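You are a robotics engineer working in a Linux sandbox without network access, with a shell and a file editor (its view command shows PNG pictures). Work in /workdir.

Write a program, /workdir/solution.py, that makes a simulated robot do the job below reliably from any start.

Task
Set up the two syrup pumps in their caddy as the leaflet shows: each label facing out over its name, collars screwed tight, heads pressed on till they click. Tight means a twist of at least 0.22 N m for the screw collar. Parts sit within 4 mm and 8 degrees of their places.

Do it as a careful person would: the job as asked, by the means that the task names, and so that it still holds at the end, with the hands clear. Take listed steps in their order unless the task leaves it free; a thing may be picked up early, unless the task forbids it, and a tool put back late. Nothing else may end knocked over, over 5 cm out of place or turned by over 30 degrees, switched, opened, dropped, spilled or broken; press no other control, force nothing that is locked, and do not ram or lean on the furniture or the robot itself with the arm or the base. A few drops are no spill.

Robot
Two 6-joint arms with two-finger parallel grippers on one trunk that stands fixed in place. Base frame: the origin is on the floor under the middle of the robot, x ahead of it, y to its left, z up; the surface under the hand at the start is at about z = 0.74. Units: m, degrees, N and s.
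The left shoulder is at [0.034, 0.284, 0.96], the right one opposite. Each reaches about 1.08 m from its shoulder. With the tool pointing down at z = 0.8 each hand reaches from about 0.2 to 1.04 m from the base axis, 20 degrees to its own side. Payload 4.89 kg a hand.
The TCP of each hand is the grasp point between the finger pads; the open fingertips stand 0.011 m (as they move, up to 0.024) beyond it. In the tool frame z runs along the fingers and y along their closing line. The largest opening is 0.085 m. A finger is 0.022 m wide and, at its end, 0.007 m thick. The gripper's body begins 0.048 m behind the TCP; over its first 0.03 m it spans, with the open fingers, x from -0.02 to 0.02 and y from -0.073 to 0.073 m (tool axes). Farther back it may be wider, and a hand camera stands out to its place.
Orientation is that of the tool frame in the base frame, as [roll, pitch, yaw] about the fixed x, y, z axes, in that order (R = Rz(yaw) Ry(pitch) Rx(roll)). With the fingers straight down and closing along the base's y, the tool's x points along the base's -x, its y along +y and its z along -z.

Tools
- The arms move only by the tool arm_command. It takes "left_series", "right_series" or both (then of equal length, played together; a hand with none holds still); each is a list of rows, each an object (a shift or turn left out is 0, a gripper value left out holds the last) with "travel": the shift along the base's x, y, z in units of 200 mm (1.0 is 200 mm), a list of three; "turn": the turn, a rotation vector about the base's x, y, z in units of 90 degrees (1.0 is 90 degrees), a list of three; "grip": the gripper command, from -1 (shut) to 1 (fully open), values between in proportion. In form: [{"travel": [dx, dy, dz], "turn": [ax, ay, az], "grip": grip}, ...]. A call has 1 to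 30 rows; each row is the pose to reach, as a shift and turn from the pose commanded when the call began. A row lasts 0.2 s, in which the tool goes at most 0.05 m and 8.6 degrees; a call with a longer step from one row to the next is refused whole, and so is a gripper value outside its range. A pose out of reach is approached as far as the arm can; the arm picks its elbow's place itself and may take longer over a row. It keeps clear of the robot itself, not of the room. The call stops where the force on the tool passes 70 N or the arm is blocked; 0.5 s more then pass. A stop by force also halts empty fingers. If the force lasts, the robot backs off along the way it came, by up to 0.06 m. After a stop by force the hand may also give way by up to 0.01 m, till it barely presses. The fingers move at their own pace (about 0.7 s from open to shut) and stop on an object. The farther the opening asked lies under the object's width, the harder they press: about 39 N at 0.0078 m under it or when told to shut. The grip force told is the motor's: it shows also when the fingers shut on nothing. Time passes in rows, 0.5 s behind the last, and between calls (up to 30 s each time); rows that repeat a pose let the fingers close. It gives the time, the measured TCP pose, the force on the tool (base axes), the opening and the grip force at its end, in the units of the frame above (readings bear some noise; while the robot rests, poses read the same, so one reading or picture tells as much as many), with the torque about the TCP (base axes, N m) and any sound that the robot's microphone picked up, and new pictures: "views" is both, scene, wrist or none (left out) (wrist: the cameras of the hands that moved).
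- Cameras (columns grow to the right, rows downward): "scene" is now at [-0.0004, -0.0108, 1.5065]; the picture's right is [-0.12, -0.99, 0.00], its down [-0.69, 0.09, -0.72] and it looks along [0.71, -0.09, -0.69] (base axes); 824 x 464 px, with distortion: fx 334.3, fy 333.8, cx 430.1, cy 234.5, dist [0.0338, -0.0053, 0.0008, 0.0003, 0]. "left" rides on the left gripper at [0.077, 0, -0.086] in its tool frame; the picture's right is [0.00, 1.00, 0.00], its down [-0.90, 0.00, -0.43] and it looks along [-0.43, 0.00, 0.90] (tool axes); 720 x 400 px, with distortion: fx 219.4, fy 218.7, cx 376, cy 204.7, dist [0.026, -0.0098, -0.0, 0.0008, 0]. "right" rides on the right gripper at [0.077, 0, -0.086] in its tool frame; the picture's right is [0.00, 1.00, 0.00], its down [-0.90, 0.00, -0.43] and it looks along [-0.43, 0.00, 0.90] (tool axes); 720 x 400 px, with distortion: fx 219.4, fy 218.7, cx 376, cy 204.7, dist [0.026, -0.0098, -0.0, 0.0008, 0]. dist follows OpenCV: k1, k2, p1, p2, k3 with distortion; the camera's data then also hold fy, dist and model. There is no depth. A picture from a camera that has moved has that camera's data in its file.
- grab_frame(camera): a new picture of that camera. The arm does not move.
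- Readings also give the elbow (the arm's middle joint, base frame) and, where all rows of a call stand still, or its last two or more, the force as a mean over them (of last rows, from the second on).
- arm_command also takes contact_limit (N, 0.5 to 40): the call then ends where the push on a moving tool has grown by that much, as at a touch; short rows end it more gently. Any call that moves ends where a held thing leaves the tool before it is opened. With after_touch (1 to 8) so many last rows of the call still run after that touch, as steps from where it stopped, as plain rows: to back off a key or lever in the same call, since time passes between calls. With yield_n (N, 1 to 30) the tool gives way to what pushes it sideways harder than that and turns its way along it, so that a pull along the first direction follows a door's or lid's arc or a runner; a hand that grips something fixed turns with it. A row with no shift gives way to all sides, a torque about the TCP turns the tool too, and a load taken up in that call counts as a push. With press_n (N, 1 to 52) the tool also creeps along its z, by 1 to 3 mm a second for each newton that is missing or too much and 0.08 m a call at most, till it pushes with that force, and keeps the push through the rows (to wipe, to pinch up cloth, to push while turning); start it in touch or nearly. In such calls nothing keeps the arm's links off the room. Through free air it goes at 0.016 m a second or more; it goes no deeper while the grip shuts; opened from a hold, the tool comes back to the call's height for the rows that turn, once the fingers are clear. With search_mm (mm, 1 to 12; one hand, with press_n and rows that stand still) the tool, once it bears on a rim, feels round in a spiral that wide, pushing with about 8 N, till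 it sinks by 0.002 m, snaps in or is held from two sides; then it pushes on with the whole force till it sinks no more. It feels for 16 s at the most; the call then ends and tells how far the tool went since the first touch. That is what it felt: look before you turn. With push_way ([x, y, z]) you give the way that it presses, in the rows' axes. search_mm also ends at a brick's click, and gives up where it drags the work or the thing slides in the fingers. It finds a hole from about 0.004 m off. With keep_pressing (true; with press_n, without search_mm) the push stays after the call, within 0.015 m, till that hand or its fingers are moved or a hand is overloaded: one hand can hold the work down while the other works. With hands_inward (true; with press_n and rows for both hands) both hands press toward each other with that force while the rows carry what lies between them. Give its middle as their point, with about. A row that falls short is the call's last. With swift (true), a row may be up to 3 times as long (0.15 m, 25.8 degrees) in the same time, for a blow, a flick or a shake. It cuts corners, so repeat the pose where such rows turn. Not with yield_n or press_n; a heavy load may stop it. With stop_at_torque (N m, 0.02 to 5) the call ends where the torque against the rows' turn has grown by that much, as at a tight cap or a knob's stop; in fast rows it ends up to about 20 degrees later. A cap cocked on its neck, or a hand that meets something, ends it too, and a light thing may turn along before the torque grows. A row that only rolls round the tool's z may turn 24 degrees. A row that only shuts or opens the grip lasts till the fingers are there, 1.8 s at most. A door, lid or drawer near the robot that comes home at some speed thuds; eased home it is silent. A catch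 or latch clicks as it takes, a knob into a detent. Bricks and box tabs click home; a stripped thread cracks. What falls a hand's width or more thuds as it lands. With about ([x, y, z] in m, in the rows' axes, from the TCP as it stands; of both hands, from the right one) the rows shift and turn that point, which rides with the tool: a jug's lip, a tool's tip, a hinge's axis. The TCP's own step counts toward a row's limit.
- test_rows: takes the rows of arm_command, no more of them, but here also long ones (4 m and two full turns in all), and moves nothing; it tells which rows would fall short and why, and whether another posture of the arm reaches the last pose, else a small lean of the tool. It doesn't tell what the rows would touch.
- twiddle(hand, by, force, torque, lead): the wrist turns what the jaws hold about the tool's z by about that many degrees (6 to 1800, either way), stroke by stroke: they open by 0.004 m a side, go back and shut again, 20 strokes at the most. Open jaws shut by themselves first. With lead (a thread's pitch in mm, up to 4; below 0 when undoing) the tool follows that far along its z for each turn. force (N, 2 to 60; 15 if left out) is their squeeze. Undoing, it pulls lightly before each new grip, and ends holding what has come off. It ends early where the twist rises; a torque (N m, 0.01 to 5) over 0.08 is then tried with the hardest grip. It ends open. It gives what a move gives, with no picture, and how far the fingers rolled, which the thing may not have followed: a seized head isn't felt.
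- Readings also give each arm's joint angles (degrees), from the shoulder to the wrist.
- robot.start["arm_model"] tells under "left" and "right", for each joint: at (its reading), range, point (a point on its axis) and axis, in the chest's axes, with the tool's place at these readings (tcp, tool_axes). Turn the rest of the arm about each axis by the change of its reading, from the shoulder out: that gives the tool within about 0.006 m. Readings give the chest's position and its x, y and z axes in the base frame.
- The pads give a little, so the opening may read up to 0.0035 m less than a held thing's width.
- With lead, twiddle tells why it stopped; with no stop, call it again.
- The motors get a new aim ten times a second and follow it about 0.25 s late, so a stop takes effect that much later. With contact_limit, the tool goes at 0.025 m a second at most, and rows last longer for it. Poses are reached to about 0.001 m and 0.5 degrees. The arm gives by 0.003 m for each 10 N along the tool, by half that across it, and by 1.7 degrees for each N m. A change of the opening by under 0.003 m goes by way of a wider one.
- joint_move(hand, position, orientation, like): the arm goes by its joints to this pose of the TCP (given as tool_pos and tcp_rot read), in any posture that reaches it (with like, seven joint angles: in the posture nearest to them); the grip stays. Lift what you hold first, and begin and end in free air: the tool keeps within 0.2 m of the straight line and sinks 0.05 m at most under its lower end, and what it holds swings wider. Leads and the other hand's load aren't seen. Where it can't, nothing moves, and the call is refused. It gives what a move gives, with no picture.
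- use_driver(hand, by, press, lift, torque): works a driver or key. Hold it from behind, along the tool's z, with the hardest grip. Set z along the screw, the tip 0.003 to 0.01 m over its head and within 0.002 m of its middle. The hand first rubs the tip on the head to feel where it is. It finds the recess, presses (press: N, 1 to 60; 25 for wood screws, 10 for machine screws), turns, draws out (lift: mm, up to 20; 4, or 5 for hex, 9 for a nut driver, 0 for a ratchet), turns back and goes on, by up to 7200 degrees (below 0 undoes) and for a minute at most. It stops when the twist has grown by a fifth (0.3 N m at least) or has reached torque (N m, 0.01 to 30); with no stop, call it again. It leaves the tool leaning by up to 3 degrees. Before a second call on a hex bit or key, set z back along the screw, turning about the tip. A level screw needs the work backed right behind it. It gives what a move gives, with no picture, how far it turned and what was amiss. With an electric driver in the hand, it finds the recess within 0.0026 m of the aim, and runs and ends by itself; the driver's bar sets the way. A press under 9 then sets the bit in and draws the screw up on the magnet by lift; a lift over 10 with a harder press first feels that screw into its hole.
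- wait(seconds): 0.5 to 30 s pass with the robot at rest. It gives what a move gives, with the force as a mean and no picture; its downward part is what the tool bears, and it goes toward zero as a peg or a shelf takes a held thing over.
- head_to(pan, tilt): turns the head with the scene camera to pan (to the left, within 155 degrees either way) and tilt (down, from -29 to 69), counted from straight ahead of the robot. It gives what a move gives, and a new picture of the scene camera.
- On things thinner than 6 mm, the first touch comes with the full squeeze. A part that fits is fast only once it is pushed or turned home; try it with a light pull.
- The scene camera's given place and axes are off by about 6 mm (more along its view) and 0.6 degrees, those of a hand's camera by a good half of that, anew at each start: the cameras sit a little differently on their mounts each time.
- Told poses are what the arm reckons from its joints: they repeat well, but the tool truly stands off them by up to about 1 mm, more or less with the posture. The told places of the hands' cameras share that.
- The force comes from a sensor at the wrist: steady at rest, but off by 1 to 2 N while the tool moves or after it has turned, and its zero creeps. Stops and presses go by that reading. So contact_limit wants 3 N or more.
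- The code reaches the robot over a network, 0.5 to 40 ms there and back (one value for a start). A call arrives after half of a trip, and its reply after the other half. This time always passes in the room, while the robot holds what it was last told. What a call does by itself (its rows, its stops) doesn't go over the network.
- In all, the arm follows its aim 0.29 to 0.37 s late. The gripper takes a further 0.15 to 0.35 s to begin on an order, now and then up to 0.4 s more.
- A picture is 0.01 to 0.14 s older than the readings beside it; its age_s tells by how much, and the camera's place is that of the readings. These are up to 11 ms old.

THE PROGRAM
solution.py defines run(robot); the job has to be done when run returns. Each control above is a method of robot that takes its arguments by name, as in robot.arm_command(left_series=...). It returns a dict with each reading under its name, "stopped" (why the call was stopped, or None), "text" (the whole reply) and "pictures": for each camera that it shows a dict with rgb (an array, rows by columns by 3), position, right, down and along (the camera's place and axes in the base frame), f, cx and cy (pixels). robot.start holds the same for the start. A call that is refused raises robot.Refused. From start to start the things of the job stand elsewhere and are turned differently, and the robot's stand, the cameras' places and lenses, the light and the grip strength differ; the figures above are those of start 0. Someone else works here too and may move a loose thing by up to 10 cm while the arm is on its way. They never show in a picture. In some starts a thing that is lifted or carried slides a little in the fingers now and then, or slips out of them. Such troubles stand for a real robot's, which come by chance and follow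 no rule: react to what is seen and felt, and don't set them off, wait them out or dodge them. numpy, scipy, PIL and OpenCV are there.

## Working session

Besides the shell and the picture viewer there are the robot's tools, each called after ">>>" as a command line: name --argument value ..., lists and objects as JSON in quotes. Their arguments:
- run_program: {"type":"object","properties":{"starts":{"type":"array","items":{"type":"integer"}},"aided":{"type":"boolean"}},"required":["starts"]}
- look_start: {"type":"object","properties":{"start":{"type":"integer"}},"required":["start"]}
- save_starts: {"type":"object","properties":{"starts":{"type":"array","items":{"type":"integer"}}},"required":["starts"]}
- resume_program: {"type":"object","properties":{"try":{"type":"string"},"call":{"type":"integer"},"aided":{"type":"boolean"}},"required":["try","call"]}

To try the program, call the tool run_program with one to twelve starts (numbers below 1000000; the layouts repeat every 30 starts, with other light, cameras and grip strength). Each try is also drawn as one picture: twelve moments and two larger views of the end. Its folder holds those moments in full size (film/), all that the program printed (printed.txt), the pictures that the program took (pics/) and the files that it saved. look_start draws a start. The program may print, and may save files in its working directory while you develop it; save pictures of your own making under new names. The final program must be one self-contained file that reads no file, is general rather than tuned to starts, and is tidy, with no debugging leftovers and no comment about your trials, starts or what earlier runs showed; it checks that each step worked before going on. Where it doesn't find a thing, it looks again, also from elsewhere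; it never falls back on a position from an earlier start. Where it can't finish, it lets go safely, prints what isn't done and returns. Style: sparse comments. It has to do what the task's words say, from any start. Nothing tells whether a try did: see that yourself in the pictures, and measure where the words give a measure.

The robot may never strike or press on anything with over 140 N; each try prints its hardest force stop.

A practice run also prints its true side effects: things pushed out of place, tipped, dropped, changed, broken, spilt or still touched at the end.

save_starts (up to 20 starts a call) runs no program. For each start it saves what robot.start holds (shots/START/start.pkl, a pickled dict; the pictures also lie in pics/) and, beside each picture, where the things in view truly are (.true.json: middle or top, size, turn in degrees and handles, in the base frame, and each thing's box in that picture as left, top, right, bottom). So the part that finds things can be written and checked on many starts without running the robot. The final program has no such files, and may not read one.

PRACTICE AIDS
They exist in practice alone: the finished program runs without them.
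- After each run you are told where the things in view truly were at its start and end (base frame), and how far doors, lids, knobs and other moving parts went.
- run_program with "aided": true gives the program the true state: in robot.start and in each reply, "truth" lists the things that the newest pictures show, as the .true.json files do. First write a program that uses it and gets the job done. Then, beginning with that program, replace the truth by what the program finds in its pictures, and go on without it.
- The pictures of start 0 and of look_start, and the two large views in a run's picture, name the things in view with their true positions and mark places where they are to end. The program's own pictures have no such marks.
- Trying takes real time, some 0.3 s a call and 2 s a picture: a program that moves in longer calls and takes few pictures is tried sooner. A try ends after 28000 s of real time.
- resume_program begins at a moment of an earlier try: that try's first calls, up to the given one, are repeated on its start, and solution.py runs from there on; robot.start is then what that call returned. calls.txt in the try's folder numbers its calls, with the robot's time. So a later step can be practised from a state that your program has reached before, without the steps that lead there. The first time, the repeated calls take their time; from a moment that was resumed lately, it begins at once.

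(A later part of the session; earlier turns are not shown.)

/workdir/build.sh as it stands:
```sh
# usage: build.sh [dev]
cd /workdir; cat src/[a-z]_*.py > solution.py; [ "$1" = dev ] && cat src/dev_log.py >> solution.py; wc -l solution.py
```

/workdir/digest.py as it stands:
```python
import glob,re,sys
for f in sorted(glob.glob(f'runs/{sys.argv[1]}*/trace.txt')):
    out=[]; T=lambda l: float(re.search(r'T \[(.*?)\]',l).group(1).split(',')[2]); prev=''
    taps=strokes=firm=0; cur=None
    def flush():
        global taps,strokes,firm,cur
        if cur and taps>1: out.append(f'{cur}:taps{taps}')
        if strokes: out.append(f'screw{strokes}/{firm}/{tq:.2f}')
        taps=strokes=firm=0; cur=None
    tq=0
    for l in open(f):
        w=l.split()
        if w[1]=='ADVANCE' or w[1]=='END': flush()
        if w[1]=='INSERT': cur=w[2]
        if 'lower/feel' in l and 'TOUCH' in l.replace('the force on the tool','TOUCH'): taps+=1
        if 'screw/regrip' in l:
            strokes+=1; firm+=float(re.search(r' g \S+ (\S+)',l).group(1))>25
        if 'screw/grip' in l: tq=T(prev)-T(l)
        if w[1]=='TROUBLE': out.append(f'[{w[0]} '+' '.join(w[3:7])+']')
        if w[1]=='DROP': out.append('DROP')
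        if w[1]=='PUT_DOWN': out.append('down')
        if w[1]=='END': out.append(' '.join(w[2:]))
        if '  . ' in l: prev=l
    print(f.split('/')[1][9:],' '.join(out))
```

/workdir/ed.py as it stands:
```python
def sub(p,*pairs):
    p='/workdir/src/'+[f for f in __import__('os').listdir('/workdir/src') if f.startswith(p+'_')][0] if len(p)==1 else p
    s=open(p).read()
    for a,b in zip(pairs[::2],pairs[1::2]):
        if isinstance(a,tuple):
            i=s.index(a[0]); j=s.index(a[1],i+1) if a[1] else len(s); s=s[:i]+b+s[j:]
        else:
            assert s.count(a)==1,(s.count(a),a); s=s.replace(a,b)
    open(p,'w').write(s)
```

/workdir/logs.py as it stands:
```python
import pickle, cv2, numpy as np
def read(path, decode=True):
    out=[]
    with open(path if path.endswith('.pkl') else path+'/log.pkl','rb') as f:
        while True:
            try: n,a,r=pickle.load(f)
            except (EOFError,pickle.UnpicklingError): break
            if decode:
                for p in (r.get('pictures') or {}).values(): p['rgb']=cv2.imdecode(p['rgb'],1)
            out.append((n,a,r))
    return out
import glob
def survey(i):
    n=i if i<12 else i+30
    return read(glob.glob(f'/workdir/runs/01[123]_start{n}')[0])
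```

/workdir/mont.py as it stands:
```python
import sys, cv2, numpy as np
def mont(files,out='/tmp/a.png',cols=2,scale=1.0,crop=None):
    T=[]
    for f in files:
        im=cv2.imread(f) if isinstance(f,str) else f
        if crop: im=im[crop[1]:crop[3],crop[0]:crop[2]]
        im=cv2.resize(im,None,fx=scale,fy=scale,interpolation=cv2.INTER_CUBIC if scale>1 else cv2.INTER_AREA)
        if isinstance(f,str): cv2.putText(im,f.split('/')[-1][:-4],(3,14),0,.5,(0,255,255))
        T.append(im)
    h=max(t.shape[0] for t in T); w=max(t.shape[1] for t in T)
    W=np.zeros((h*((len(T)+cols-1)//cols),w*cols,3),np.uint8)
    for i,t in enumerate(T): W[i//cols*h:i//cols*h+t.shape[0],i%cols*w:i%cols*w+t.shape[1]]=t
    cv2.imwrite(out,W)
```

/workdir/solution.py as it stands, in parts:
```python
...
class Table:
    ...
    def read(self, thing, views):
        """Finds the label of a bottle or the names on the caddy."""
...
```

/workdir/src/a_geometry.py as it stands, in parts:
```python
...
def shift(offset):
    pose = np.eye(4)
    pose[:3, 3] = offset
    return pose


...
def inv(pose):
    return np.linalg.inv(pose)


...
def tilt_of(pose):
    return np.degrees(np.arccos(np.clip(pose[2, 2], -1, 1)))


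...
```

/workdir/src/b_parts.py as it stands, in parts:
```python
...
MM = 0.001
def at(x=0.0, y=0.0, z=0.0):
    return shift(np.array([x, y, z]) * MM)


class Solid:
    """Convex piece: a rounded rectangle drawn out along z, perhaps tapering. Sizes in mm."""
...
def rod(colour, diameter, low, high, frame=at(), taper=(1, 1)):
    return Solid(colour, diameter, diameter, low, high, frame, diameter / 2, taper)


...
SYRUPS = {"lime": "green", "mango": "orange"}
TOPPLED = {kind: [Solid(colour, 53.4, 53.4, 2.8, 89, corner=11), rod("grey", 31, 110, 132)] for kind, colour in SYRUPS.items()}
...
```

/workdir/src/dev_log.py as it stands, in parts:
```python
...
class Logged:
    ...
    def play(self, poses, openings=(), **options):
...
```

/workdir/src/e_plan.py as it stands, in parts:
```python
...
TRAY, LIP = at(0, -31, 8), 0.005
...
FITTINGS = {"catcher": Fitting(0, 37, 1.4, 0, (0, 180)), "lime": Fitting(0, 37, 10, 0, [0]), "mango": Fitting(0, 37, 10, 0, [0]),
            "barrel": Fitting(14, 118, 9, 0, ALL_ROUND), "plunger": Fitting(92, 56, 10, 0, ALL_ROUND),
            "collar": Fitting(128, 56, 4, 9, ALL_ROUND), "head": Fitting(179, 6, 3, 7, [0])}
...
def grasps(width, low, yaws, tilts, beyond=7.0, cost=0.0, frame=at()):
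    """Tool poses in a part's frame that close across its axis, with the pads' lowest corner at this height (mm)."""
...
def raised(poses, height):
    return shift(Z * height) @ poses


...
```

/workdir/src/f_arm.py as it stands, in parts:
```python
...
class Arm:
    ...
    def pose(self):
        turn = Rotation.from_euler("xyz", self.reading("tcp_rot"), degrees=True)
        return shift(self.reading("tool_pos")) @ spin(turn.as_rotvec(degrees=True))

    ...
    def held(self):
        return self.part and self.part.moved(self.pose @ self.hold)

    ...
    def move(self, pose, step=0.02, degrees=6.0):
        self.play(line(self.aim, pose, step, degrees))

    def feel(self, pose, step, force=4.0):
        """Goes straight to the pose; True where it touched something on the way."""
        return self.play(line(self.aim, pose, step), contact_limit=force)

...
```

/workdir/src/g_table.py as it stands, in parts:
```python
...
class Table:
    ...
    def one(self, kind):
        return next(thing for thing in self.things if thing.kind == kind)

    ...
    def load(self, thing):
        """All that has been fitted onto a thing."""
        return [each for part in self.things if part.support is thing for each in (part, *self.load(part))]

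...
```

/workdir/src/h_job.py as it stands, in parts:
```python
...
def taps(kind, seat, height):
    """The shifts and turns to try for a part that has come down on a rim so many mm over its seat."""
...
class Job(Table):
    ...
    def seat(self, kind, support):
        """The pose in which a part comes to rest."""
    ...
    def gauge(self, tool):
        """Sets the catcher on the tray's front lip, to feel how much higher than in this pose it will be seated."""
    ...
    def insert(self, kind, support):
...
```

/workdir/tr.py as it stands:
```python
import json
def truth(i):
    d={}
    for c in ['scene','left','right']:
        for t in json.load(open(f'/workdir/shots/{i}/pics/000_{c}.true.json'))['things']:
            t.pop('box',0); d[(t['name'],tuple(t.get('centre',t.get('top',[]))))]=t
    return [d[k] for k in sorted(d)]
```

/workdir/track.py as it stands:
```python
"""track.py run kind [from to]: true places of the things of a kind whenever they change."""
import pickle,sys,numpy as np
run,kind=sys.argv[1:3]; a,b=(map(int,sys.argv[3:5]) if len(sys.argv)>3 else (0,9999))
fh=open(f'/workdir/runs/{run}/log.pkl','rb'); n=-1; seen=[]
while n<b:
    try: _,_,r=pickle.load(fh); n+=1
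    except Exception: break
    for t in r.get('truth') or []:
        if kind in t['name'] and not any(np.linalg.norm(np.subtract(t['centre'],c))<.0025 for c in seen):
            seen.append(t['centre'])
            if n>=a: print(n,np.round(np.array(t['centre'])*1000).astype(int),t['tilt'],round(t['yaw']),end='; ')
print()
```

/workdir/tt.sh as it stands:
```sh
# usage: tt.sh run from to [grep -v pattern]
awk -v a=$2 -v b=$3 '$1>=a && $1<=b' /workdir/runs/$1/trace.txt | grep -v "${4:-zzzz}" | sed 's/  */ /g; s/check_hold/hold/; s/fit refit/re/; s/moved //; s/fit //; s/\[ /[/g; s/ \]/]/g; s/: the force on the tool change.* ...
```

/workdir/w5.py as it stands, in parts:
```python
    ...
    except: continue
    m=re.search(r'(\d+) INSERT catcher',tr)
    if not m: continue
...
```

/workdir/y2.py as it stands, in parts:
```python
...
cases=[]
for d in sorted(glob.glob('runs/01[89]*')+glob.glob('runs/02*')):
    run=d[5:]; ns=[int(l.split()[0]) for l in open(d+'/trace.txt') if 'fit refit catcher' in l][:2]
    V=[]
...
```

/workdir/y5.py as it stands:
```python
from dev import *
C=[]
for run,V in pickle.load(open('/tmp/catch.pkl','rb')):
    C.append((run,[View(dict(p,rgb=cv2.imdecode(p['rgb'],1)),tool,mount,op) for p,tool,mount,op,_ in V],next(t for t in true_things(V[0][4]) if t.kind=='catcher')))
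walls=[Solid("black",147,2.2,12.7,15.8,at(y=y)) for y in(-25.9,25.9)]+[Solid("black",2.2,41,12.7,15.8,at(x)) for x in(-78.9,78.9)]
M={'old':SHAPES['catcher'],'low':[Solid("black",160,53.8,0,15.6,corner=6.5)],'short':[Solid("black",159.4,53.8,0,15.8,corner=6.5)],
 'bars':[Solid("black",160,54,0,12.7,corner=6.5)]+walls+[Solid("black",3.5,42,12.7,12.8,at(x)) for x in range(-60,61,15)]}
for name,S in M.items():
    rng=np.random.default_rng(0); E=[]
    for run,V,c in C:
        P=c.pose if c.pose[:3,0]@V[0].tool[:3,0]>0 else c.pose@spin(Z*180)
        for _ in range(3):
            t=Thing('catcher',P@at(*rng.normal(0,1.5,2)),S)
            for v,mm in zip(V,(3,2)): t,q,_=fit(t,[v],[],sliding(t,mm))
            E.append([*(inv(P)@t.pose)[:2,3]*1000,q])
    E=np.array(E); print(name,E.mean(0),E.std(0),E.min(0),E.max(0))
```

```bash
cd /workdir && sed -n 1,160p src/d_search.py; ls /tmp/mount*.pkl | wc -l
```

```text
# ---------------------------------------------------------------- finding things

CELL = 0.002
AREA = np.array([[0.40, -0.64], [1.20, 0.64]])
UPRIGHT = at()
# How a thing can lie: its pose, the yaws to try, and the colours to look for, each at its height (mm).
RESTS = {
    "leaflet": [(UPRIGHT, range(-106, -73, 2), [("white", 6), ("steel", 3)])],
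    "stand": [(UPRIGHT, range(0, 360, 3), [("hole", 126), ("steel", 3)])],
    "caddy": [(UPRIGHT, range(0, 360, 3), [("steel", 44.5), ("steel", 6)])],
    **{kind: [(UPRIGHT, range(0, 90, 6), [(colour, 88.95)]),
              (at(z=28) @ spin(X * 90), range(0, 360, 6), [(colour, 45), ("steel", 40)])] for kind, colour in SYRUPS.items()},
    "catcher": [(UPRIGHT, range(0, 180, 4), [("black", 10)])],
    "plunger": [(at(z=6), [0], [("blue", 75)]), (at(z=7) @ spin(X * 90), range(0, 360, 6), [("blue", 7)])],
    "collar": [(UPRIGHT, [0], [("gold", 16)]), (at(z=33) @ spin(X * 180), [0], [("gold", 22)]),
               (at(z=20) @ spin(X * 90), range(0, 360, 15), [("gold", 20)])],
    "head": [(pose, range(0, 360, 8), [("black", height), ("steel", height + 1)]) for pose, height in (
        (UPRIGHT, 19), (at(z=24) @ spin(Y * 180), 8),
        (at(z=15) @ spin(X * 11) @ spin(Y * 90), 11), (at(z=15) @ spin(X * 11) @ spin(-Y * 90), 11))],
    "barrel": [(at(z=4) @ spin(X * 84.7), range(0, 360, 4), [("ivory", 10), ("pale", 10), ("steel", 9)])],
}
ANY_WAY = freedom((X, 3), (Y, 3), (Z, 6), (X, 6, ON_THE_SPOT), (Y, 6, ON_THE_SPOT), (Z, 3, ON_THE_SPOT))
COUNTS = {"plunger": 2, "collar": 2, "head": 2, "barrel": 2}
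# The share of its outline that a thing in plain sight usually shows.
USUAL = {"leaflet": 0.4, "stand": 0.65, "caddy": 0.62, "lime": 0.38, "mango": 0.42, "catcher": 0.62, "plunger": 0.7,
         "collar": 0.58, "head": 0.7, "barrel": 0.6}


def from_above(view, image, height, cell=CELL):
    """The image as it falls on a level plane; rows run along x, columns along y."""
    plane = np.array([[0, cell, AREA[0, 0]], [cell, 0, AREA[0, 1]], [0, 0, height], [0, 0, 1]])
    rows, columns = np.round((AREA[1] - AREA[0]) / cell).astype(int)
    onto = view.lens @ inv(view.pose)[:3] @ plane
    flat = cv2.warpPerspective(image.astype(np.float32), onto, (columns, rows),
                               flags=cv2.INTER_LINEAR | cv2.WARP_INVERSE_MAP)
    return flat * (np.add.outer(onto[2, 1] * np.arange(rows), onto[2, 0] * np.arange(columns)) + onto[2, 2] > 0.03)


def edge_directions(image):
    """Edges as vectors of the doubled angle, all clear ones of about the same length."""
    slope = cv2.Sobel(image, cv2.CV_32F, 0, 1) + 1j * cv2.Sobel(image, cv2.CV_32F, 1, 0)
    doubled = slope ** 2 / (np.abs(slope) ** 2 + 80.0 ** 2)
    return np.array([doubled.real, doubled.imag], np.float32)


def plan_view(views, colour, height, known):
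    """What the views agree on at this height: the colour, or for bare steel the edges."""
    tall = [Thing("", thing.pose, [solid]) for thing in known for solid in thing.solids
            if solid.colour != "glass" and carry(thing.pose, solid.corners)[:, 2].max() > height + 0.012]
    total = count = 0
    for view in views:
        shown = from_above(view, view.free & ~view.cover(tall + view.held, 1), height) > 0.99
        if colour == "steel":
            layers = edge_directions(from_above(view, view.rgb[..., 1], height))
        else:
            layers = from_above(view, likeness(colour, view.rgb.astype(np.float32)), height)[None]
        total, count = total + layers * shown, count + shown
    usual = total.sum() / max(count.sum(), 1) * (colour != "steel")
    plan = ((total - count * usual) / (count + 0.5)).astype(np.float32)
    if colour in ("ivory", "pale"):
        # Glare on the table is pale too, but wider than a part.
        plan[0] = cv2.morphologyEx(plan[0], cv2.MORPH_TOPHAT, np.ones((19, 19), np.uint8))
    return plan


def stencil(thing, colour, height):
    """What plan_view shows of a thing whose centre is at the origin."""
    span = int((thing.radius + 0.012) / CELL)
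    x, y = np.mgrid[-span:span + 1, -span:span + 1] * CELL
    if colour in ("hole", "blue", "green", "orange"):
        thing = Thing("", thing.pose, [solid for solid in thing.outlined if solid.colour == colour])
    distance = np.min([thing.distance(np.dstack([x, y, 0 * x + height + dz])) for dz in (-0.004, 0, 0.004)], 0)
    if colour == "steel":
        return np.float32(ramp(distance, 0.0015, -0.001) * 150)
    inner = distance <= 1e-6
    ring = ndimage.binary_dilation(inner, iterations=5) & ~ndimage.binary_dilation(inner)
    return np.float32(inner / inner.sum() - ring / ring.sum())


def guesses(kind, rest, level, views, known):
    """Likely poses of a thing that rests so many mm over the table, best first, with their scores."""
    pose, yaws, looks = rest
    pose = shift(-Thing(kind, pose).centre * [1, 1, 0]) @ pose
    plans = [plan_view(views, colour, TABLE + (level + height) * MM, known) for colour, height in looks]
    patterns = [stencil(Thing(kind, pose), colour, height * MM) for colour, height in looks]
    (rows, columns), span = plans[0].shape[1:], len(patterns[0]) // 2
    size = [fft.next_fast_len(length + span, True) for length in (rows, columns)]
    spectra = [fft.rfft2(plan, size) for plan in plans]

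    def agreement(yaw):
        product = 0
        for (colour, _), pattern, spectrum in zip(looks, patterns, spectra):
            turned = cv2.warpAffine(pattern, cv2.getRotationMatrix2D((span, span), yaw + 180.0, 1), pattern.shape)
            kernels = edge_directions(turned) if colour == "steel" else turned[None]
            product = product + (spectrum * fft.rfft2(kernels * (2 / np.abs(kernels).sum()), size)).sum(0)
        return fft.irfft2(product / len(looks), size)[span:span + rows, span:span + columns]

    found = []
    for sector in np.array_split(yaws, 1 + (yaws[-1] - yaws[0]) // 120):
        scores = np.array([agreement(yaw) for yaw in sector])
        best = scores.max(0)
        for row, column in np.argwhere((best == ndimage.maximum_filter(best, 15)) & (best > 0.08)):
            place = AREA[0] + np.array([row, column]) * CELL
            yaw = sector[scores[:, row, column].argmax()]
            found.append((best[row, column], on_table(*place, yaw) @ at(z=level) @ pose))
    return sorted(found, key=lambda guess: -guess[0])


def sliding(thing, mm=3.0):
    return freedom((X, mm), (Y, mm), (Z, np.degrees(mm * MM / thing.radius), ON_THE_SPOT))


def lying(thing):
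    """The freedom of a thing on the table; one on its side may have an end on something."""
    if tilt_of(thing.pose) < 20 or thing.toppled:
        return sliding(thing)
    return np.c_[sliding(thing), freedom((Z, 3), (unit(np.cross(Z, thing.pose[:3, 2])), 3, ON_THE_SPOT))]


def nearest_views(thing, views, count=8):
    views = [view for view in views if view.shows(carry(thing.pose, thing.solids[0].corners)).any()]
    return sorted(views, key=lambda view: norm(view.eye - thing.centre))[:count]


def overlaps(thing, others):
    points = carry(thing.pose, [thing.middle, thing.solids[-1].pose[:3, 3]])
    twins = [other for other in others if other.kind == thing.kind and abs(other.pose[:3, 2] @ thing.pose[:3, 2]) > 0.95]
    return (any(other.distance(points).min() < -0.001 or norm(other.centre - thing.centre) < 0.012 for other in others)
            or any(twin.distance(points + Z * (twin.centre - thing.centre)).min() < 0 for twin in twins))


def search(kind, rests, views, known, tries=6, solids=None, fallen=False):
    """The things of this kind that the views seem to show, best first, with their scores. Fallen ones may lie on others."""
    results = []
    for rest, level in itertools.product(rests, (0, 25)[:1 + fallen]):
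        things = ((score, Thing(kind, pose, solids)) for score, pose in guesses(kind, rest, level, views, known)
                  if kind != "leaflet" or (pose[0, 3] > 0.85 and abs(pose[1, 3]) < 0.35))
        for score, thing in itertools.islice(((s, t) for s, t in things if not overlaps(t, known)), tries):
            near = nearest_views(thing, views)
            fits = [] if level else [(1.0, *fit(thing, near, known, lying(thing), 7))]
            if fallen:
                for _ in range(3):
                    thing, quality, seen = fit(thing, near, known, ANY_WAY, 12)
                sunk = max(0.0, -headroom(thing.solids, thing.pose[None])[0])
                fits += [(0.93, thing.moved(raised(thing.pose, sunk)), quality, seen)] * bool(sunk < 0.008)
            results += [(trust * np.sqrt(score * quality) * seen / (seen + 5) / USUAL[kind], thing)
                        for trust, thing, quality, seen in fits if quality > 0.55 * USUAL[kind]]
    kept = []
    for result in sorted(results, key=lambda result: -result[0]):
        if not overlaps(result[1], known + [other[1] for other in kept]):
            kept.append(result)
    return kept


def face_colours(thing, frame, patches, views, others):
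    """For each view of a face that looks along -y of the frame: its worth, and the pixels of each patch (x, z in mm)."""
    points = np.array([[(x, 0, z) for x in np.linspace(*across, 9) for z in np.linspace(*up, 5)]
                       for across, up in patches])
30
```

```bash
cd /workdir && export OMP_NUM_THREADS=1 OPENBLAS_NUM_THREADS=1 && cat > /tmp/e.py <<'EOF'
import sys; sys.path.insert(0,'/workdir')
from ed import sub
sub('b',
('TOPPLED = {','# Glass and syrup'),
'''TOPPLED = {kind: [Solid(colour, 53.4, 53.4, 2.8, 89, corner=11), rod("grey", 31, 110, 132)]
           for kind, colour in SYRUPS.items()}
RIM_AND_BARS = [Solid("black", 160, 53.8, 0, 15.8, corner=6.5),
                *[Solid("black", 3.5, 42, 12.7, 12.8, at(x)) for x in range(-60, 61, 15)]]
''',
'[Solid("black", 160, 53.6, 0, 16.6, corner=6.5)]','[Solid("black", 160, 53.6, 0, 12.7, corner=6.5), Solid("glass", 160, 53.6, 0, 16.6, corner=6.5)]',
'''        return TOPPLED[self.kind] if self.toppled else''','''        if self.kind == "catcher":
            return RIM_AND_BARS
        return TOPPLED[self.kind] if self.toppled else''')
sub('e','''                    + grasps(56, 30, (75, 90, 105, 255, 270, 285), (90, -90, 110, -110, 130, -130), 9)),''',
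'''                    + grasps(56, 30, (90, 270), (90, -90, 110, -110, 130, -130), 9)
                    + grasps(59.3, 30, (75, 105, 255, 285), (90, -90, 110, -110, 130, -130), 9, 0.2)),''')
sub('h',
('    grid = sorted(itertools.product((0, 1, -1, 2, -2)','class Job'),
'''    grid = sorted(itertools.product(range(-3, 4), range(-2, 3), range(-1, 2)),
                  key=lambda steps: np.sqrt(np.abs(steps)) @ (0.9, 1, 1.1))
    return [(seat[:3, :2] @ (0.0016 * along, 0.0013 * across), 0.7 * turn) for along, across, turn in grid[1:25]]


''',
('    def gauge(self, tool):','        level, aims, middle'),
'''    def lies_square(self, tool):
        """Sets the catcher on the tray's front lip, to feel that it has neither slid nor swung in the fingers."""
        arm, ahead = self.arm, shift(-0.005 * self.one("caddy").pose[:3, 1]) @ tool
        arm.play([raised(ahead, height) for height in (0.05, 0.045, 0.035, 0.025, 0.018)])
        arm.feel(ahead, 0.002)
        error = arm.pose[2, 3] - LIP - tool[2, 3]
        arm.play([raised(arm.aim, 0.004), raised(tool, error + LIP + 0.004)])
        return abs(error) < 0.0015

    def lower(self, seat):
        """Lowers the held part until its seat bears it, tapping round on a rim. False where it does not get there."""
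        arm = self.arm
        fitting, tool = FITTINGS[arm.part.kind], seat @ inv(arm.hold)
        if arm.part.kind != "catcher":
            arm.move(raised(tool, (fitting.depth + fitting.slack) * MM))
        elif not self.lies_square(tool):
            return False
''',
'if height < level - 2.5:','if height < level - 4:',
'''        if held.kind in ("barrel", "plunger") and tilt_of(arm.hold) < 155:
''','''        if held.kind == "catcher":
            ways = ways[1:]
        if held.kind in ("barrel", "plunger") and tilt_of(arm.hold) < 155:
''')
EOF
python /tmp/e.py; sed -i "s/^M={'old'/M={'now':None}\nM0={'old'/" y5.py; python y5.py
cat > y6.py <<'EOF'
from dev import *
# nominal seat height of the tool for the catcher
for d in sorted(glob.glob('runs/019*')+glob.glob('runs/02*')):
    L=[l for l in open(d+'/trace.txt')]; i=next(i for i,l in enumerate(L) if 'INSERT catcher' in l); n=int(L[i].split()[0])
    S=pickle.load(open(f'{d}/state{n}.pkl','rb')); hold=S['arms'][S['hand']][3]
    z=(at(z=748)@inv(hold))[2,3]*1000; j=next(j for j in range(i,len(L)) if 'ADVANCE' in L[j])
    f=[float(l.replace('[',' ').replace(']',' ').split()[7])-z for l in L[i:j] if '/feel' in l]
    print(d[5:8],d[14:],f'{z:.1f}',np.round(f[:2]+f[-1:],1),end=' | ')
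EOF
python y6.py
```

```text
now [0.04 0.09 0.65] [0.4  0.36 0.06] [-0.7  -0.75  0.45] [1.17 0.84 0.75]
019 105 775.3 [0. 0.] | 019 106 775.7 [-0.1 -0.1] | 019 107 775.4 [-0. -0.] | 019 119 775.0 [0.1 0.1] | 019 90 775.1 [ 5.3  6.5 -0. ] | 019 91 775.2 [36.8 37.  -0.2] | 019 93 775.6 [ 5.5  5.7 -0.1] | 019 99 775.3 [-0.3 -0.3] | 020 122 775.0 [0.1 0.1] | 020 124 775.5 [-0. -0.] | 020 126 775.4 [-0.1 -0.1] | 020 128 775.8 [-0. -0.] | 020 130 775.7 [-0.3 -0.3 -0.3] | 020 132 775.6 [-0.2 -0.2] | 020 134 775.6 [0.1 0.1] | 020 138 775.2 [3.7 2.8 2.8] | 021 155 775.5 [5.8 0.  0. ] | 021 157 775.4 [ 5.7 -0.  -0. ] | 021 161 775.4 [ 6.1 -0.  -0. ] | 021 163 775.1 [6. 0. 0.] | 021 169 775.6 [ 6.  -0.1 -0.1] | 021 170 775.0 [ 6.2 -0.  -0. ] | 021 171 775.4 [ 6.1 -0.1 -0.1] | 021 172 775.0 [ 5.9 -0.  -0. ] | 021 173 774.9 [5.9 5.8 0.1] | 021 175 775.4 [5.7 5.8 2.9] | 021 176 775.6 [ 5.7 -0.  -0. ] | 021 177 775.6 [6.2 0.2 0.2] | 
```

```bash
cd /workdir && export OMP_NUM_THREADS=1 OPENBLAS_NUM_THREADS=1 && cat > /tmp/e.py <<'EOF'
import sys; sys.path.insert(0,'/workdir')
from ed import sub
sub('h',
('    def lies_square(self, tool):','        level, aims, middle'),
'''    def lower(self, seat):
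        """Lowers the held part until its seat bears it, tapping round on a rim. False where it does not get there."""
        arm, kind = self.arm, self.arm.part.kind
        fitting, tool = FITTINGS[kind], seat @ inv(arm.hold)
        arm.move(raised(tool, (fitting.depth + max(fitting.slack, 3)) * MM))
''',
'''            if 70 < height < 110:
                return False  # a barrel's tube has gone down beside the neck
''','''            if kind == "barrel" and 70 < height < 110:
                return False  # its tube has gone down beside the neck
            if kind == "catcher" and height < 4.5:
                return False  # it has slid or swung in the fingers
''','taps(arm.part.kind, seat, height)','taps(kind, seat, height)')
sub('e','TRAY, LIP = at(0, -31, 8), 0.005','TRAY = at(0, -31, 8)')
EOF
python /tmp/e.py; python digest.py 021 | cut -c1-260; grep -c "lower/feel" runs/021*/trace.txt | tr '\n' ' '
```

```text
155 down down screw11/1/0.40 screw11/1/0.45 [304 head is not where] t=812.0 cpu=89
157 [80 mango slipped out of] [91 head is not where] down [110 head is not where] [179 label of the mango] mango:taps13 [209 barrel slipped out of] screw11/1/0.45 screw11/3/0.39 t=1142.8 cpu=175
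161 [71 collar is not where] [85 collar is not where] [103 mango slipped out of] down screw11/0/0.40 screw11/0/0.42 t=906.9 cpu=79
163 down screw11/1/0.45 screw11/1/0.48 t=783.2 cpu=51
169 [52 barrel is not where] [91 mango slipped out of] [109 fingers missed the mango] [127 fingers missed the mango] [145 fingers missed the mango] [163 fingers missed the mango] [181 fingers missed the mango] [199 fingers missed the mango] [217 fingers missed
170 down down screw11/1/0.36 screw11/1/0.39 t=771.3 cpu=57
171 [57 lime slipped out of] screw11/1/0.42 screw17/5/0.39 [440 fingers missed the head] t=963.1 cpu=70
172 screw11/1/0.43 screw11/1/0.35 t=713.3 cpu=50
173 catcher:taps2 down screw11/1/0.37 collar:taps3 screw11/1/0.46 t=761.5 cpu=55
175 catcher:taps67 screw11/1/0.40 screw11/1/0.39 t=848.7 cpu=48
176 screw14/5/0.37 screw14/4/0.35 t=964.7 cpu=48
177 down down screw11/1/0.38 collar:taps3 screw11/1/0.43 t=791.1 cpu=62
runs/021_start155/trace.txt:21 runs/021_start157/trace.txt:34 runs/021_start161/trace.txt:21 runs/021_start163/trace.txt:21 runs/021_start169/trace.txt:3 runs/021_start170/trace.txt:21 runs/021_start171/trace.txt:21 runs/021_start172/trace.txt:21 runs/021_start173/trace.txt:24 runs/021_start175/trace.txt:87 runs/021_start176/trace.txt:21 runs/021_start177/trace.txt:23 
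```

```bash
cd /workdir && bash tt.sh 021_start157 78 182 | grep -v "look_from\|look/look\|lower/feel\|insert/lower\|/travel\|/move\|/grip\|grasp/feel" | cut -c1-150 | head -70; python track.py 021_start157 mango | cut -c1-900; python track.py 021_start157 head 0 130| cut -c1-600
```

```text
79 ADVANCE mango caddy t=185.0
79 INSERT mango caddy t=185.0
80 TROUBLE the mango slipped out of the fingers
80 ADVANCE mango caddy t=187.7
80 FIND mango@[675. -187. 871.] t=187.7
89 search mango [(0.96, [737.0, -186.0, 770.0], 90), (0.91, [614.0, -493.0, 833.0], 1), (0.67, [764.0, 266.0, 832.0], 3)]
89 truly [([738.0, -187.0, 769.0], 90, -80.0)] yaw 100 axis [1. 0.2 0.]
89 GRASP mango@[737. -186. 770.] right 0.6 tilt 60 t=210.6
91 look head q 0.09 seen 36 [-2.1 0.6 0.] [0. 0. 1.5] err [40.2 -13.5 0.] yaw 84 tilt 0.0/0
91 TROUBLE the head is not where it was
91 ADVANCE mango caddy t=225.1
91 FIND head@[588. -176. 752.] t=225.1
100 search head [(0.73, [546.0, -162.0, 752.0], 0), (0.61, [531.0, -191.0, 752.0], 0), (0.49, [550.0, -134.0, 752.0], 0)]
100 truly [([532.0, -191.0, 752.0], 0, -109.0), ([546.0, -162.0, 752.0], 0, -60.0)] yaw -60 axis [0. 0. 1.]
100 GRASP mango@[737. -186. 770.] right 0.6 tilt 60 t=246.3
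102 re mango q 0.48 seen 66 [0.3 -0.3 0.] [0. -0. -1.1] err [-0.2 0.4 1.3] yaw 179 tilt 89.5/90
104 re mango q 0.40 seen 94 [1.1 0.7 0.] [0. 0. 0.8] err [0.9 1.1 1.3] yaw 180 tilt 89.5/90
108 PUT_DOWN t=281.2
110 look head q 0.01 seen 43 [-0.1 0.2 0.] [0. 0. -0.2] err [146.1 -38.9 0.] yaw 121 tilt 0.0/0
110 TROUBLE the head is not where it was
110 ADVANCE mango caddy t=285.4
110 FIND head@[692. -201. 752.] t=285.4
119 search head [(0.52, [532.0, -191.0, 752.0], 0)]
119 truly [([532.0, -191.0, 752.0], 0, -109.0), ([546.0, -162.0, 752.0], 0, -60.0)] yaw -109 axis [0. 0. 1.]
121 . survey/look r 326.7 [560.3 -329.6 1010.] F [-1. 0.6 -2.7] T [-0.09, -0.21, -0.02] g 55.9 38.8 
123 . survey/look r 332.4 [560.1 -89.7 1010.] F [-0.8 0.5 -2.4] T [-0.07, -0.17, -0.04] g 55.9 38.9 
125 . survey/look r 336.2 [659.9 -20.3 1010.2] F [-2.2 1.6 -3.] T [-0.1, -0.4, -0.07] g 55.9 39.0 
127 . survey/look r 340.1 [819.7 -49.9 1009.9] F [-1.2 0.5 -2.6] T [-0.09, -0.2, -0.04] g 55.9 39.6 
129 . survey/look r 346.4 [880.2 -100.2 1010.] F [-4.3 1.9 -2.6] T [-0.12, -0.58, -0.31] g 55.9 38.8 
131 . survey/look r 351.1 [899.6 -359.7 1009.8] F [-3.3 1.9 -2.1] T [-0.12, -0.46, -0.22] g 55.9 39.0 
133 . survey/look r 355.4 [800.5 -340. 1010.3] F [-1. 0.3 -2.7] T [-0.05, -0.18, -0.04] g 55.9 39.1 
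133 search head [(0.65, [531.0, -191.0, 752.0], 0), (0.55, [565.0, -179.0, 751.0], 180)]
133 truly [([532.0, -191.0, 752.0], 0, -109.0), ([546.0, -162.0, 752.0], 0, -60.0)] yaw -109 axis [0. 0. 1.]
142 search head [(0.63, [532.0, -191.0, 752.0], 0), (0.48, [568.0, -181.0, 751.0], 180)]
142 truly [([532.0, -191.0, 752.0], 0, -109.0), ([546.0, -162.0, 752.0], 0, -60.0)] yaw -109 axis [0. 0. 1.]
142 INSERT mango caddy t=408.1
144 hold mango q 0.02 seen 12 [0. 0. -2.2] [-0. -0. -0.] err [-3.1 -0.7 -1.6] yaw -89 tilt 0.3/1
144 re caddy q 0.47 seen 288 [0.2 0.5 0.] [0. 0. 0.3] err [-1.2 0.3 0.5] yaw -0 tilt 0.0/0
173 . settle/look r 484.7 [706.6 92.3 871.2] F [0.2 0.2 -0.4] T [0.01, -0.01, -0.02] g 69.7 0.0 
173 re mango q 0.31 seen 38 [-5. -4.2 0.] [0. 0. 0.1] err [-5.8 -3.3 0.] yaw -89 tilt 0.0/0
179 TROUBLE the label of the mango does not face out
179 ADVANCE mango caddy t=501.3
179 GRASP mango@[711. 93. 814.] right 0.1 tilt 0 t=501.3
182 re mango q 0.58 seen 37 [5.6 4.3 0.] [0. 0. -0.7] err [-0.2 0.9 0.] yaw 0 tilt 0.0/0
0 [ 787 -166  806] 0 -165; 79 [ 786 -165  851] 0 -165; 80 [ 738 -187  769] 90 -80; 108 [ 738 -186  812] 90 -81; 109 [653 -90 845] 1 178; 111 [ 651 -201  974] 60 177; 113 [ 657 -151  974] 60 57; 115 [ 701 -104  974] 60 -140; 116 [ 749 -157  974] 60 -43; 118 [ 726 -251  974] 60 -123; 120 [ 552 -330  990] 60 177; 122 [552 -90 990] 60 177; 124 [658 -28 990] 60 -108; 126 [815 -49 988] 53 -178; 128 [ 894 -101  993] 77 -81; 130 [ 906 -367  990] 61 -119; 132 [ 794 -340  989] 56 178; 134 [ 490 -191  973] 60 177; 136 [ 496 -141  974] 60 58; 138 [ 555 -332  973] 60 -139; 139 [ 588 -146  974] 60 -42; 141 [ 566 -241  974] 60 -122; 143 [719  98 870] 1 -162; 145 [719  97 861] 0 -162; 146 [719  98 849] 0 -162; 147 [721  98 852] 0 -162; 149 [718  98 852] 0 -162; 166 [720  97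 824] 3 -161; 169 [719  97 827] 3 -161; 170 [719  96 815] 3 -161; 188 [717  96 859] 0 -162; 190 [716  97 870] 0 109; 192 [714  96 86
0 [ 692 -201  752] 0 62; 0 [ 589 -176  752] 0 23; 80 [ 532 -191  752] 0 -109; 80 [ 546 -162  752] 0 -60; 
```

```bash
cd /workdir && n=$(grep -m1 SCREW runs/021_start176/trace.txt | cut -d' ' -f1); bash tt.sh 021_start176 $((n+28)) $((n+135)) | sed 's/ r [0-9.]* \[[^]]*\]//; s/ l [0-9.]* \[[^]]*\]//' | awk '{printf "%s", $0; print ""}' | cut -c1-110 | awk 'NR<16 || NR%4==0 || /grip/' | head -60; bash tt.sh 021_start171 432 440
```

```text
199 . screw F [-0.2 1. 0.1] T [-0.11, -0.02, 0.03] g 39.3 27.0 
200 . screw F [0.4 0.9 0.8] T [-0.1, 0.07, 0.02] g 39.3 26.5 
201 . screw F [0.4 1.4 1.1] T [-0.19, 0.08, 0.03] g 39.3 26.5 
202 . screw F [0. 1.6 0.5] T [-0.22, 0.02, 0.03] g 39.3 26.7 
203 . screw F [-0.4 1. 0.9] T [-0.13, -0.04, 0.05] g 39.3 26.6 
204 . screw F [-0.3 0.5 0.8] T [-0.05, -0.06, 0.02] g 39.3 26.4 
205 . screw F [0.1 1.8 1.1] T [-0.21, 0.02, 0.03] g 39.3 26.8 
206 . screw F [-0.1 1.8 1.1] T [-0.23, 0.0, 0.04] g 39.3 26.6 
207 . screw F [-0.5 1.3 1.] T [-0.16, -0.07, 0.03] g 39.3 26.6 
208 . screw F [-0.1 0.9 1.4] T [-0.13, 0.0, 0.05] g 39.3 27.0 
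209 . screw F [0. 1.3 1.2] T [-0.15, 0.01, 0.02] g 39.3 26.7 
210 . screw F [0.1 1.5 1.6] T [-0.2, 0.01, 0.03] g 39.3 26.5 
211 . screw F [-0.2 1.6 1.9] T [-0.21, -0.01, 0.05] g 39.3 26.7 
212 . regrip/grip F [-0.3 1.7 2.] T [-0.23, -0.02, 0.01] g 46.5 0.1 
213 . screw/regrip F [-0.2 0.8 0.2] T [-0.12, 0.02, -0.01] g 39.3 12.7 
214 . screw F [-0.8 4.2 3.5] T [-0.5, -0.1, 0.07] g 39.3 12.5 d): the torque grew by the amoun
215 . regrip/grip F [-0.9 3.9 3.3] T [-0.5, -0.13, 0.11] g 46.5 0.1 
216 . screw/regrip F [-0.4 -0.8 0.2] T [0.07, -0.02, 0.0] g 39.6 25.9 
218 . screw F [-0.4 -1.1 -0.3] T [0.15, -0.07, 0.02] g 39.6 26.4 
222 . screw F [0.1 0.1 -0.2] T [-0.01, 0.0, 0.02] g 39.6 26.9 
226 . screw F [-0.4 -0.5 0.3] T [0.07, -0.06, 0.04] g 39.6 26.8 
230 . screw F [-0.8 -0.2 0.5] T [0.02, -0.14, 0.04] g 39.6 26.8 
234 . screw F [0. 0.1 0.5] T [-0.02, -0.02, 0.06] g 39.6 26.4 
238 . screw F [-0.4 0.4 0.1] T [-0.05, -0.06, 0.07] g 39.6 26.4 
240 . regrip/grip F [-1. 1. 0.6] T [-0.13, -0.15, 0.04] g 46.8 0.0 
241 . screw/regrip F [-0.1 -2.3 0.8] T [-0.09, 0.05, 0.01] g 39.6 15.5 
242 . screw F [-0.9 3.4 2.9] T [-0.44, -0.11, 0.08] g 39.6 15.5 d): the torque grew by the amoun
243 . regrip/grip F [-1.3 3.4 3.] T [-0.42, -0.18, 0.12] g 46.8 0.0 
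244 . screw/regrip F [-1. -0.7 0.] T [0.04, -0.23, 0.01] g 38.7 26.8 
246 . screw F [-0.6 -0.9 -0.7] T [0.1, -0.04, 0.03] g 38.7 26.7 
250 . screw F [-0.1 -0.8 -0.5] T [0.05, -0.16, 0.04] g 38.4 26.6 
254 . screw F [-0.3 -0.7 -0.4] T [0.09, -0.01, 0.04] g 38.4 27.4 
258 . screw F [-0.3 -0.5 0.4] T [0.06, 0.03, 0.06] g 38.4 26.6 
262 . screw F [-0.8 0.2 -0.1] T [-0.03, -0.07, 0.07] g 38.4 26.4 
266 . screw F [0.4 0.2 1.1] T [0.01, 0.05, 0.07] g 38.4 27.1 
268 . regrip/grip F [0.6 0.2 0.8] T [-0.02, 0.08, 0.04] g 46.8 0.0 
269 . screw/regrip F [-0.2 -1.4 -0.5] T [0.18, 0.0, -0.01] g 39.3 13.0 
270 . screw F [-1.3 3.4 3.8] T [-0.42, -0.17, 0.08] g 39.3 12.7 d): the torque grew by the amoun
271 . regrip/grip F [-0.7 3.2 3.8] T [-0.37, -0.11, 0.12] g 46.5 0.0 
272 . screw/regrip F [-0.2 0.3 -0.1] T [-0.02, -0.01, 0.01] g 39.3 26.3 
274 . screw F [-0.4 1.3 0.] T [-0.17, -0.07, 0.06] g 39.3 26.7 
278 . screw F [-0.7 0.8 0.2] T [-0.12, -0.09, 0.06] g 39.3 26.3 
282 . screw F [-0.8 0.4 0.5] T [-0.05, -0.12, 0.04] g 39.3 26.7 
286 . screw F [0. 0.2 1.1] T [-0.01, 0.0, 0.05] g 39.3 26.9 
290 . screw F [-1. 1. 1.] T [-0.12, -0.17, 0.06] g 39.3 26.4 
294 . screw F [-0.2 1.6 1.1] T [-0.24, 0.01, 0.05] g 39.3 26.3 
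296 . regrip/grip F [-1.2 0.8 0.6] T [-0.09, -0.15, 0.03] g 46.5 0.0 
297 . screw/regrip F [0.5 -0.4 0.9] T [0.04, 0.09, 0.01] g 39.6 15.4 
298 . screw F [-1.8 3.9 2.4] T [-0.52, -0.22, 0.05] g 39.6 15.1 d): the torque grew by the amoun
299 . regrip/grip F [-2. 3.7 2.2] T [-0.49, -0.27, 0.08] g 46.8 0.2 
300 . screw/regrip F [-0.9 1. -0.2] T [-0.18, -0.09, 0.01] g 39.6 26.5 
302 . screw F [-2.3 -0.5 -0.3] T [-0.08, -0.26, 0.12] g 39.6 26.5 
306 . screw F [-0.9 0.8 -0.3] T [-0.17, -0.14, 0.16] g 39.3 26.2 
432 . grasp/travel r 873.7 [665.7 -376.3 930.5] F [0.6 -5.2 0.2] T [0.81, 0.03, -0.14] g 41.8 0.0 
433 . look/look r 874.5 [665.7 -376.2 930.5] F [0.7 -5.4 -0.2] T [0.83, 0.04, -0.15] g 41.8 0.1 
433 re head q 0.69 seen 49 [0.4 0.7 0.] [0. 0. 0.1] err [-0.4 0.4 0.] yaw -0 tilt 0.0/0
434 . grasp/travel r 875.8 [665.8 -375.2 814.6] F [0.1 -5.4 0.4] T [0.85, -0.05, -0.12] g 41.8 0.0 
435 . look/look r 876.6 [666.2 -375.4 815.] F [0.3 -5.3 0.5] T [0.83, -0.03, -0.14] g 41.8 0.0 
435 re head q 0.71 seen 67 [-0.2 -0.4 0.] [0. 0. 0.1] err [-0.6 0. 0.] yaw -0 tilt 0.0/0
436 . grasp/move r 878.1 [666.3 -375.4 809.8] F [0.5 -5.5 0.3] T [0.85, 0.01, -0.14] g 41.8 0.1 
437 . grasp/feel r 880.9 [666.3 -375.4 769.7] F [0. 0.2 0.1] T [-0.03, -0.01, 0.01] g 41.8 0.0 
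438 . take/grip r 882.5 [666.2 -375.4 769.7] F [0.3 0.1 0.] T [-0.01, 0.03, 0.0] g 0.0 22.5 
439 . grasp/grip r 884.1 [666.3 -375.4 769.7] F [0.1 0. 0.] T [-0.01, 0.02, -0.01] g 42.5 0.1 
440 . grasp/move r 885.3 [665.8 -375.5 814.8] F [0.2 0. -0.2] T [0.0, 0.03, -0.03] g 42.5 0.1 
440 TROUBLE the fingers missed the head
440 ADVANCE head mango t=885.3
440 FIND head@[669. -357. 752.] t=885.3
```

```bash
cd /workdir && cat > res.sh <<'EOF'
# usage: res.sh run call laststep
cd /workdir; bash build.sh dev; python -c "print('RESUME =', repr(open('runs/$1/state$2.pkl','rb').read())); print('LAST = $3')" >> solution.py
EOF
bash res.sh 021_start169 91 3; cat x2.py x1.py; python digest.py 019 | cut -c1-200
```

```text
2034 solution.py
"""Random drops of small parts on the stand-in."""
from sim import *
def go(i,kind,seed):
    rng=np.random.default_rng(seed*1000+i); R=Fake(); R.out=[]; J=Sim(R); J.world=world(i); t0=time.time(); done=[]
    order=[s for s in ALL if s[0]==kind]; step=order[rng.integers(2)]; STEPS[:]=ALL[:ALL.index(order[1])+1]
    def insert(k,s):
        if (k,s)!=step or done: return Job.insert(J,k,s)
        part=J.arm.held; a,b=part.centre,J.seat(k,s)[:3,3]
        rest=RESTS[k][rng.integers(k=='plunger',len(RESTS[k]))][0]; rest=shift(-Thing(k,rest).centre*[1,1,0])@rest
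        while True:
            c=a+(b-a)*rng.random()+rng.normal(0,.03,3); P=on_table(*c[:2],rng.uniform(0,360))@rest
            if Room(J.things+J.clutter).clearance(part.solids,P[None])[0]>0 and c[0]>J.edge+.02: break
        part.pose=P; J.things.append(part); J.arm.part=None; J.arm.move(raised(J.arm.aim,.05)); R.out[:]=[f'DROP{tilt_of(P):.0f}']; done.append(1)
        raise Trouble('')
    J.insert=insert
    Job.work.__globals__['print']=lambda *a: R.out.append('['+str(a[0])[:22]+']')
    J.work(); bad=bool(J.open_steps())
    if bad: pickle.dump((J.edge,[(t.kind,t.pose) for t in J.things]),open(f'/tmp/bad_{kind}{i}.pkl','wb'))
    sys.stdout.write(f'{i:2d} {kind} '+('FAIL ' if bad else '')+' '.join(k for k,_ in itertools.groupby(R.out) if k!='[]')[:130]+f' cpu{time.time()-t0:.0f}\n'); sys.stdout.flush()
ALL=list(STEPS)
for i in map(int,sys.argv[3:]):
    for kind in sys.argv[1].split(','): go(i,kind,int(sys.argv[2]))
from sim import *
import w8
def sim_state(f,change=None,upto=None):
    S=pickle.load(open(f,'rb'))
    T=[Thing(t[0],t[1]) for t in S['things']]
    for t,x in zip(T,S['things']): t.support,t.home=None if x[2] is None else T[x[2]],x[3]
    T=[t for t in T if t.pose is not None]
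    R=Fake(); R.out=[]; J=Sim(R); J.world=S['edge'],T,[Thing("clutter", p, [Solid("glass", s[0], s[1], 0, s[2])]) for p, s in S["clutter"]]
    Job.work.__globals__['print']=lambda *a: R.out.append('['+str(a[0])+']'); t0=time.time()
    J.work(); return J,('FAIL ' if J.open_steps() else '')+' '.join(k for k,_ in itertools.groupby(R.out))[:300]+f' cpu{time.time()-t0:.0f}'
if __name__=='__main__':
  for s in sys.argv[1:]: sys.stdout.write(s+' '+sim_state(w8.last(f'018_start{s}'))[1]+'\n'); sys.stdout.flush()
105 down down screw11/1/0.38 screw11/1/0.39 t=833.6 cpu=52
106 down screw11/0/0.42 screw11/0/0.39 t=723.0 cpu=50
107 collar:taps5 screw11/1/0.38 screw11/1/0.41 down t=759.0 cpu=49
119 down screw12/3/0.37 screw18/4/0.41 t=987.1 cpu=54
90 down catcher:taps3 collar:taps3 screw11/1/0.37 screw11/1/0.38 t=815.3 cpu=59
91 down catcher:taps3 down screw11/1/0.44 screw11/1/0.42 t=792.1 cpu=52
93 catcher:taps4 screw12/2/0.32 screw11/1/0.49 t=773.3 cpu=46
99 down screw11/0/0.43 screw11/0/0.34 [343 head is not where] t=877.4 cpu=73
```

>>> resume_program --try "runs/021_start169" --call 91 --aided true

```text
start 169: the program ran to its end; ended at 439 s after 87 calls; force stops 0; side effects: none; picture: runs/022_start169/film.png
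truly, at the start (base frame, m): syrup caddy middle [0.863, -0.066, 0.762], turned 176.0 degrees; drip catcher middle [0.617, 0.002, 0.748], turned -92.0 degrees; lime syrup bottle middle [0.806, -0.251, 0.806], turned 75.0 degrees; pump barrel middle [0.683, -0.072, 0.758], turned 56.0 degrees; pump plunger middle [0.778, 0.228, 0.792], turned -102.0 degrees; mango syrup bottle middle [0.694, -0.298, 0.806], turned -166.0 degrees; pump barrel middle [0.823, 0.063, 0.75], turned -125.0 degrees; pump plunger middle [0.718, 0.241, 0.792], turned -102.0 degrees; screw collar middle [0.914, -0.19, 0.756], turned -70.0 degrees; pump head middle [0.549, 0.042, 0.752], turned 173.0 degrees; screw collar middle [0.677, -0.171, 0.756], turned -107.0 degrees; pump head middle [0.573, -0.202, 0.752], turned 111.0 degrees; coffee press middle [0.605, -0.475, 0.757], turned -90.0 degrees; blue brewing cup middle [0.72, -0.475, 0.77], turned -90.0 degrees; red filter lid middle [0.61, -0.57, 0.753], turned -90.0 degrees; coffee glass middle [0.84, -0.475, 0.783], turned -90.0 degrees
truly, at the end (base frame, m): syrup caddy middle [0.863, -0.066, 0.762], turned 176.0 degrees; drip catcher middle [0.866, -0.036, 0.756], turned -5.0 degrees; lime syrup bottle middle [0.911, -0.101, 0.814], turned 176.0 degrees; pump barrel middle [0.707, -0.052, 0.75], turned 4.0 degrees; pump plunger middle [0.778, 0.228, 0.792], turned -102.0 degrees; mango syrup bottle middle [0.811, -0.094, 0.814], turned 175.0 degrees; pump barrel middle [0.823, 0.063, 0.75], turned -125.0 degrees; pump plunger middle [0.718, 0.241, 0.792], turned -102.0 degrees; screw collar middle [0.928, -0.162, 0.756], turned -71.0 degrees; pump head middle [0.549, 0.042, 0.752], turned 173.0 degrees; screw collar middle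 [0.677, -0.171, 0.756], turned -107.0 degrees; pump head middle [0.573, -0.202, 0.752], turned 111.0 degrees; red filter lid middle [0.61, -0.57, 0.753], turned -90.0 degrees; brown carton back bottom flap middle [0.606, 0.65, 0.751], turned to 0.0 degrees (shut 90.0, open 0.0); brown carton right bottom flap middle [0.61, 0.62, 0.744], turned to -0.0 degrees (shut 90.0, open 0.0); coffee press middle [0.605, -0.475, 0.757], turned -90.0 degrees
truly, parts that move: brown carton back bottom flap turns from 90 (shut) to 0 (open) degrees: 0 at the start, 0 to 0 on the way, 0 at the end; brown carton right bottom flap turns from 90 (shut) to 0 (open) degrees: -0 at the start, -0 to -0 on the way, -0 at the end; brown carton right top flap turns from 90 (shut) to 0 (open) degrees: -0 at the start, -0 to -0 on the way, -0 at the end; brown carton right wall turns from 90 (shut) to 0 (open) degrees: 2 at the start, 2 to 2 on the way, 2 at the end
the mango is not where it was
the collar is not where it was
```

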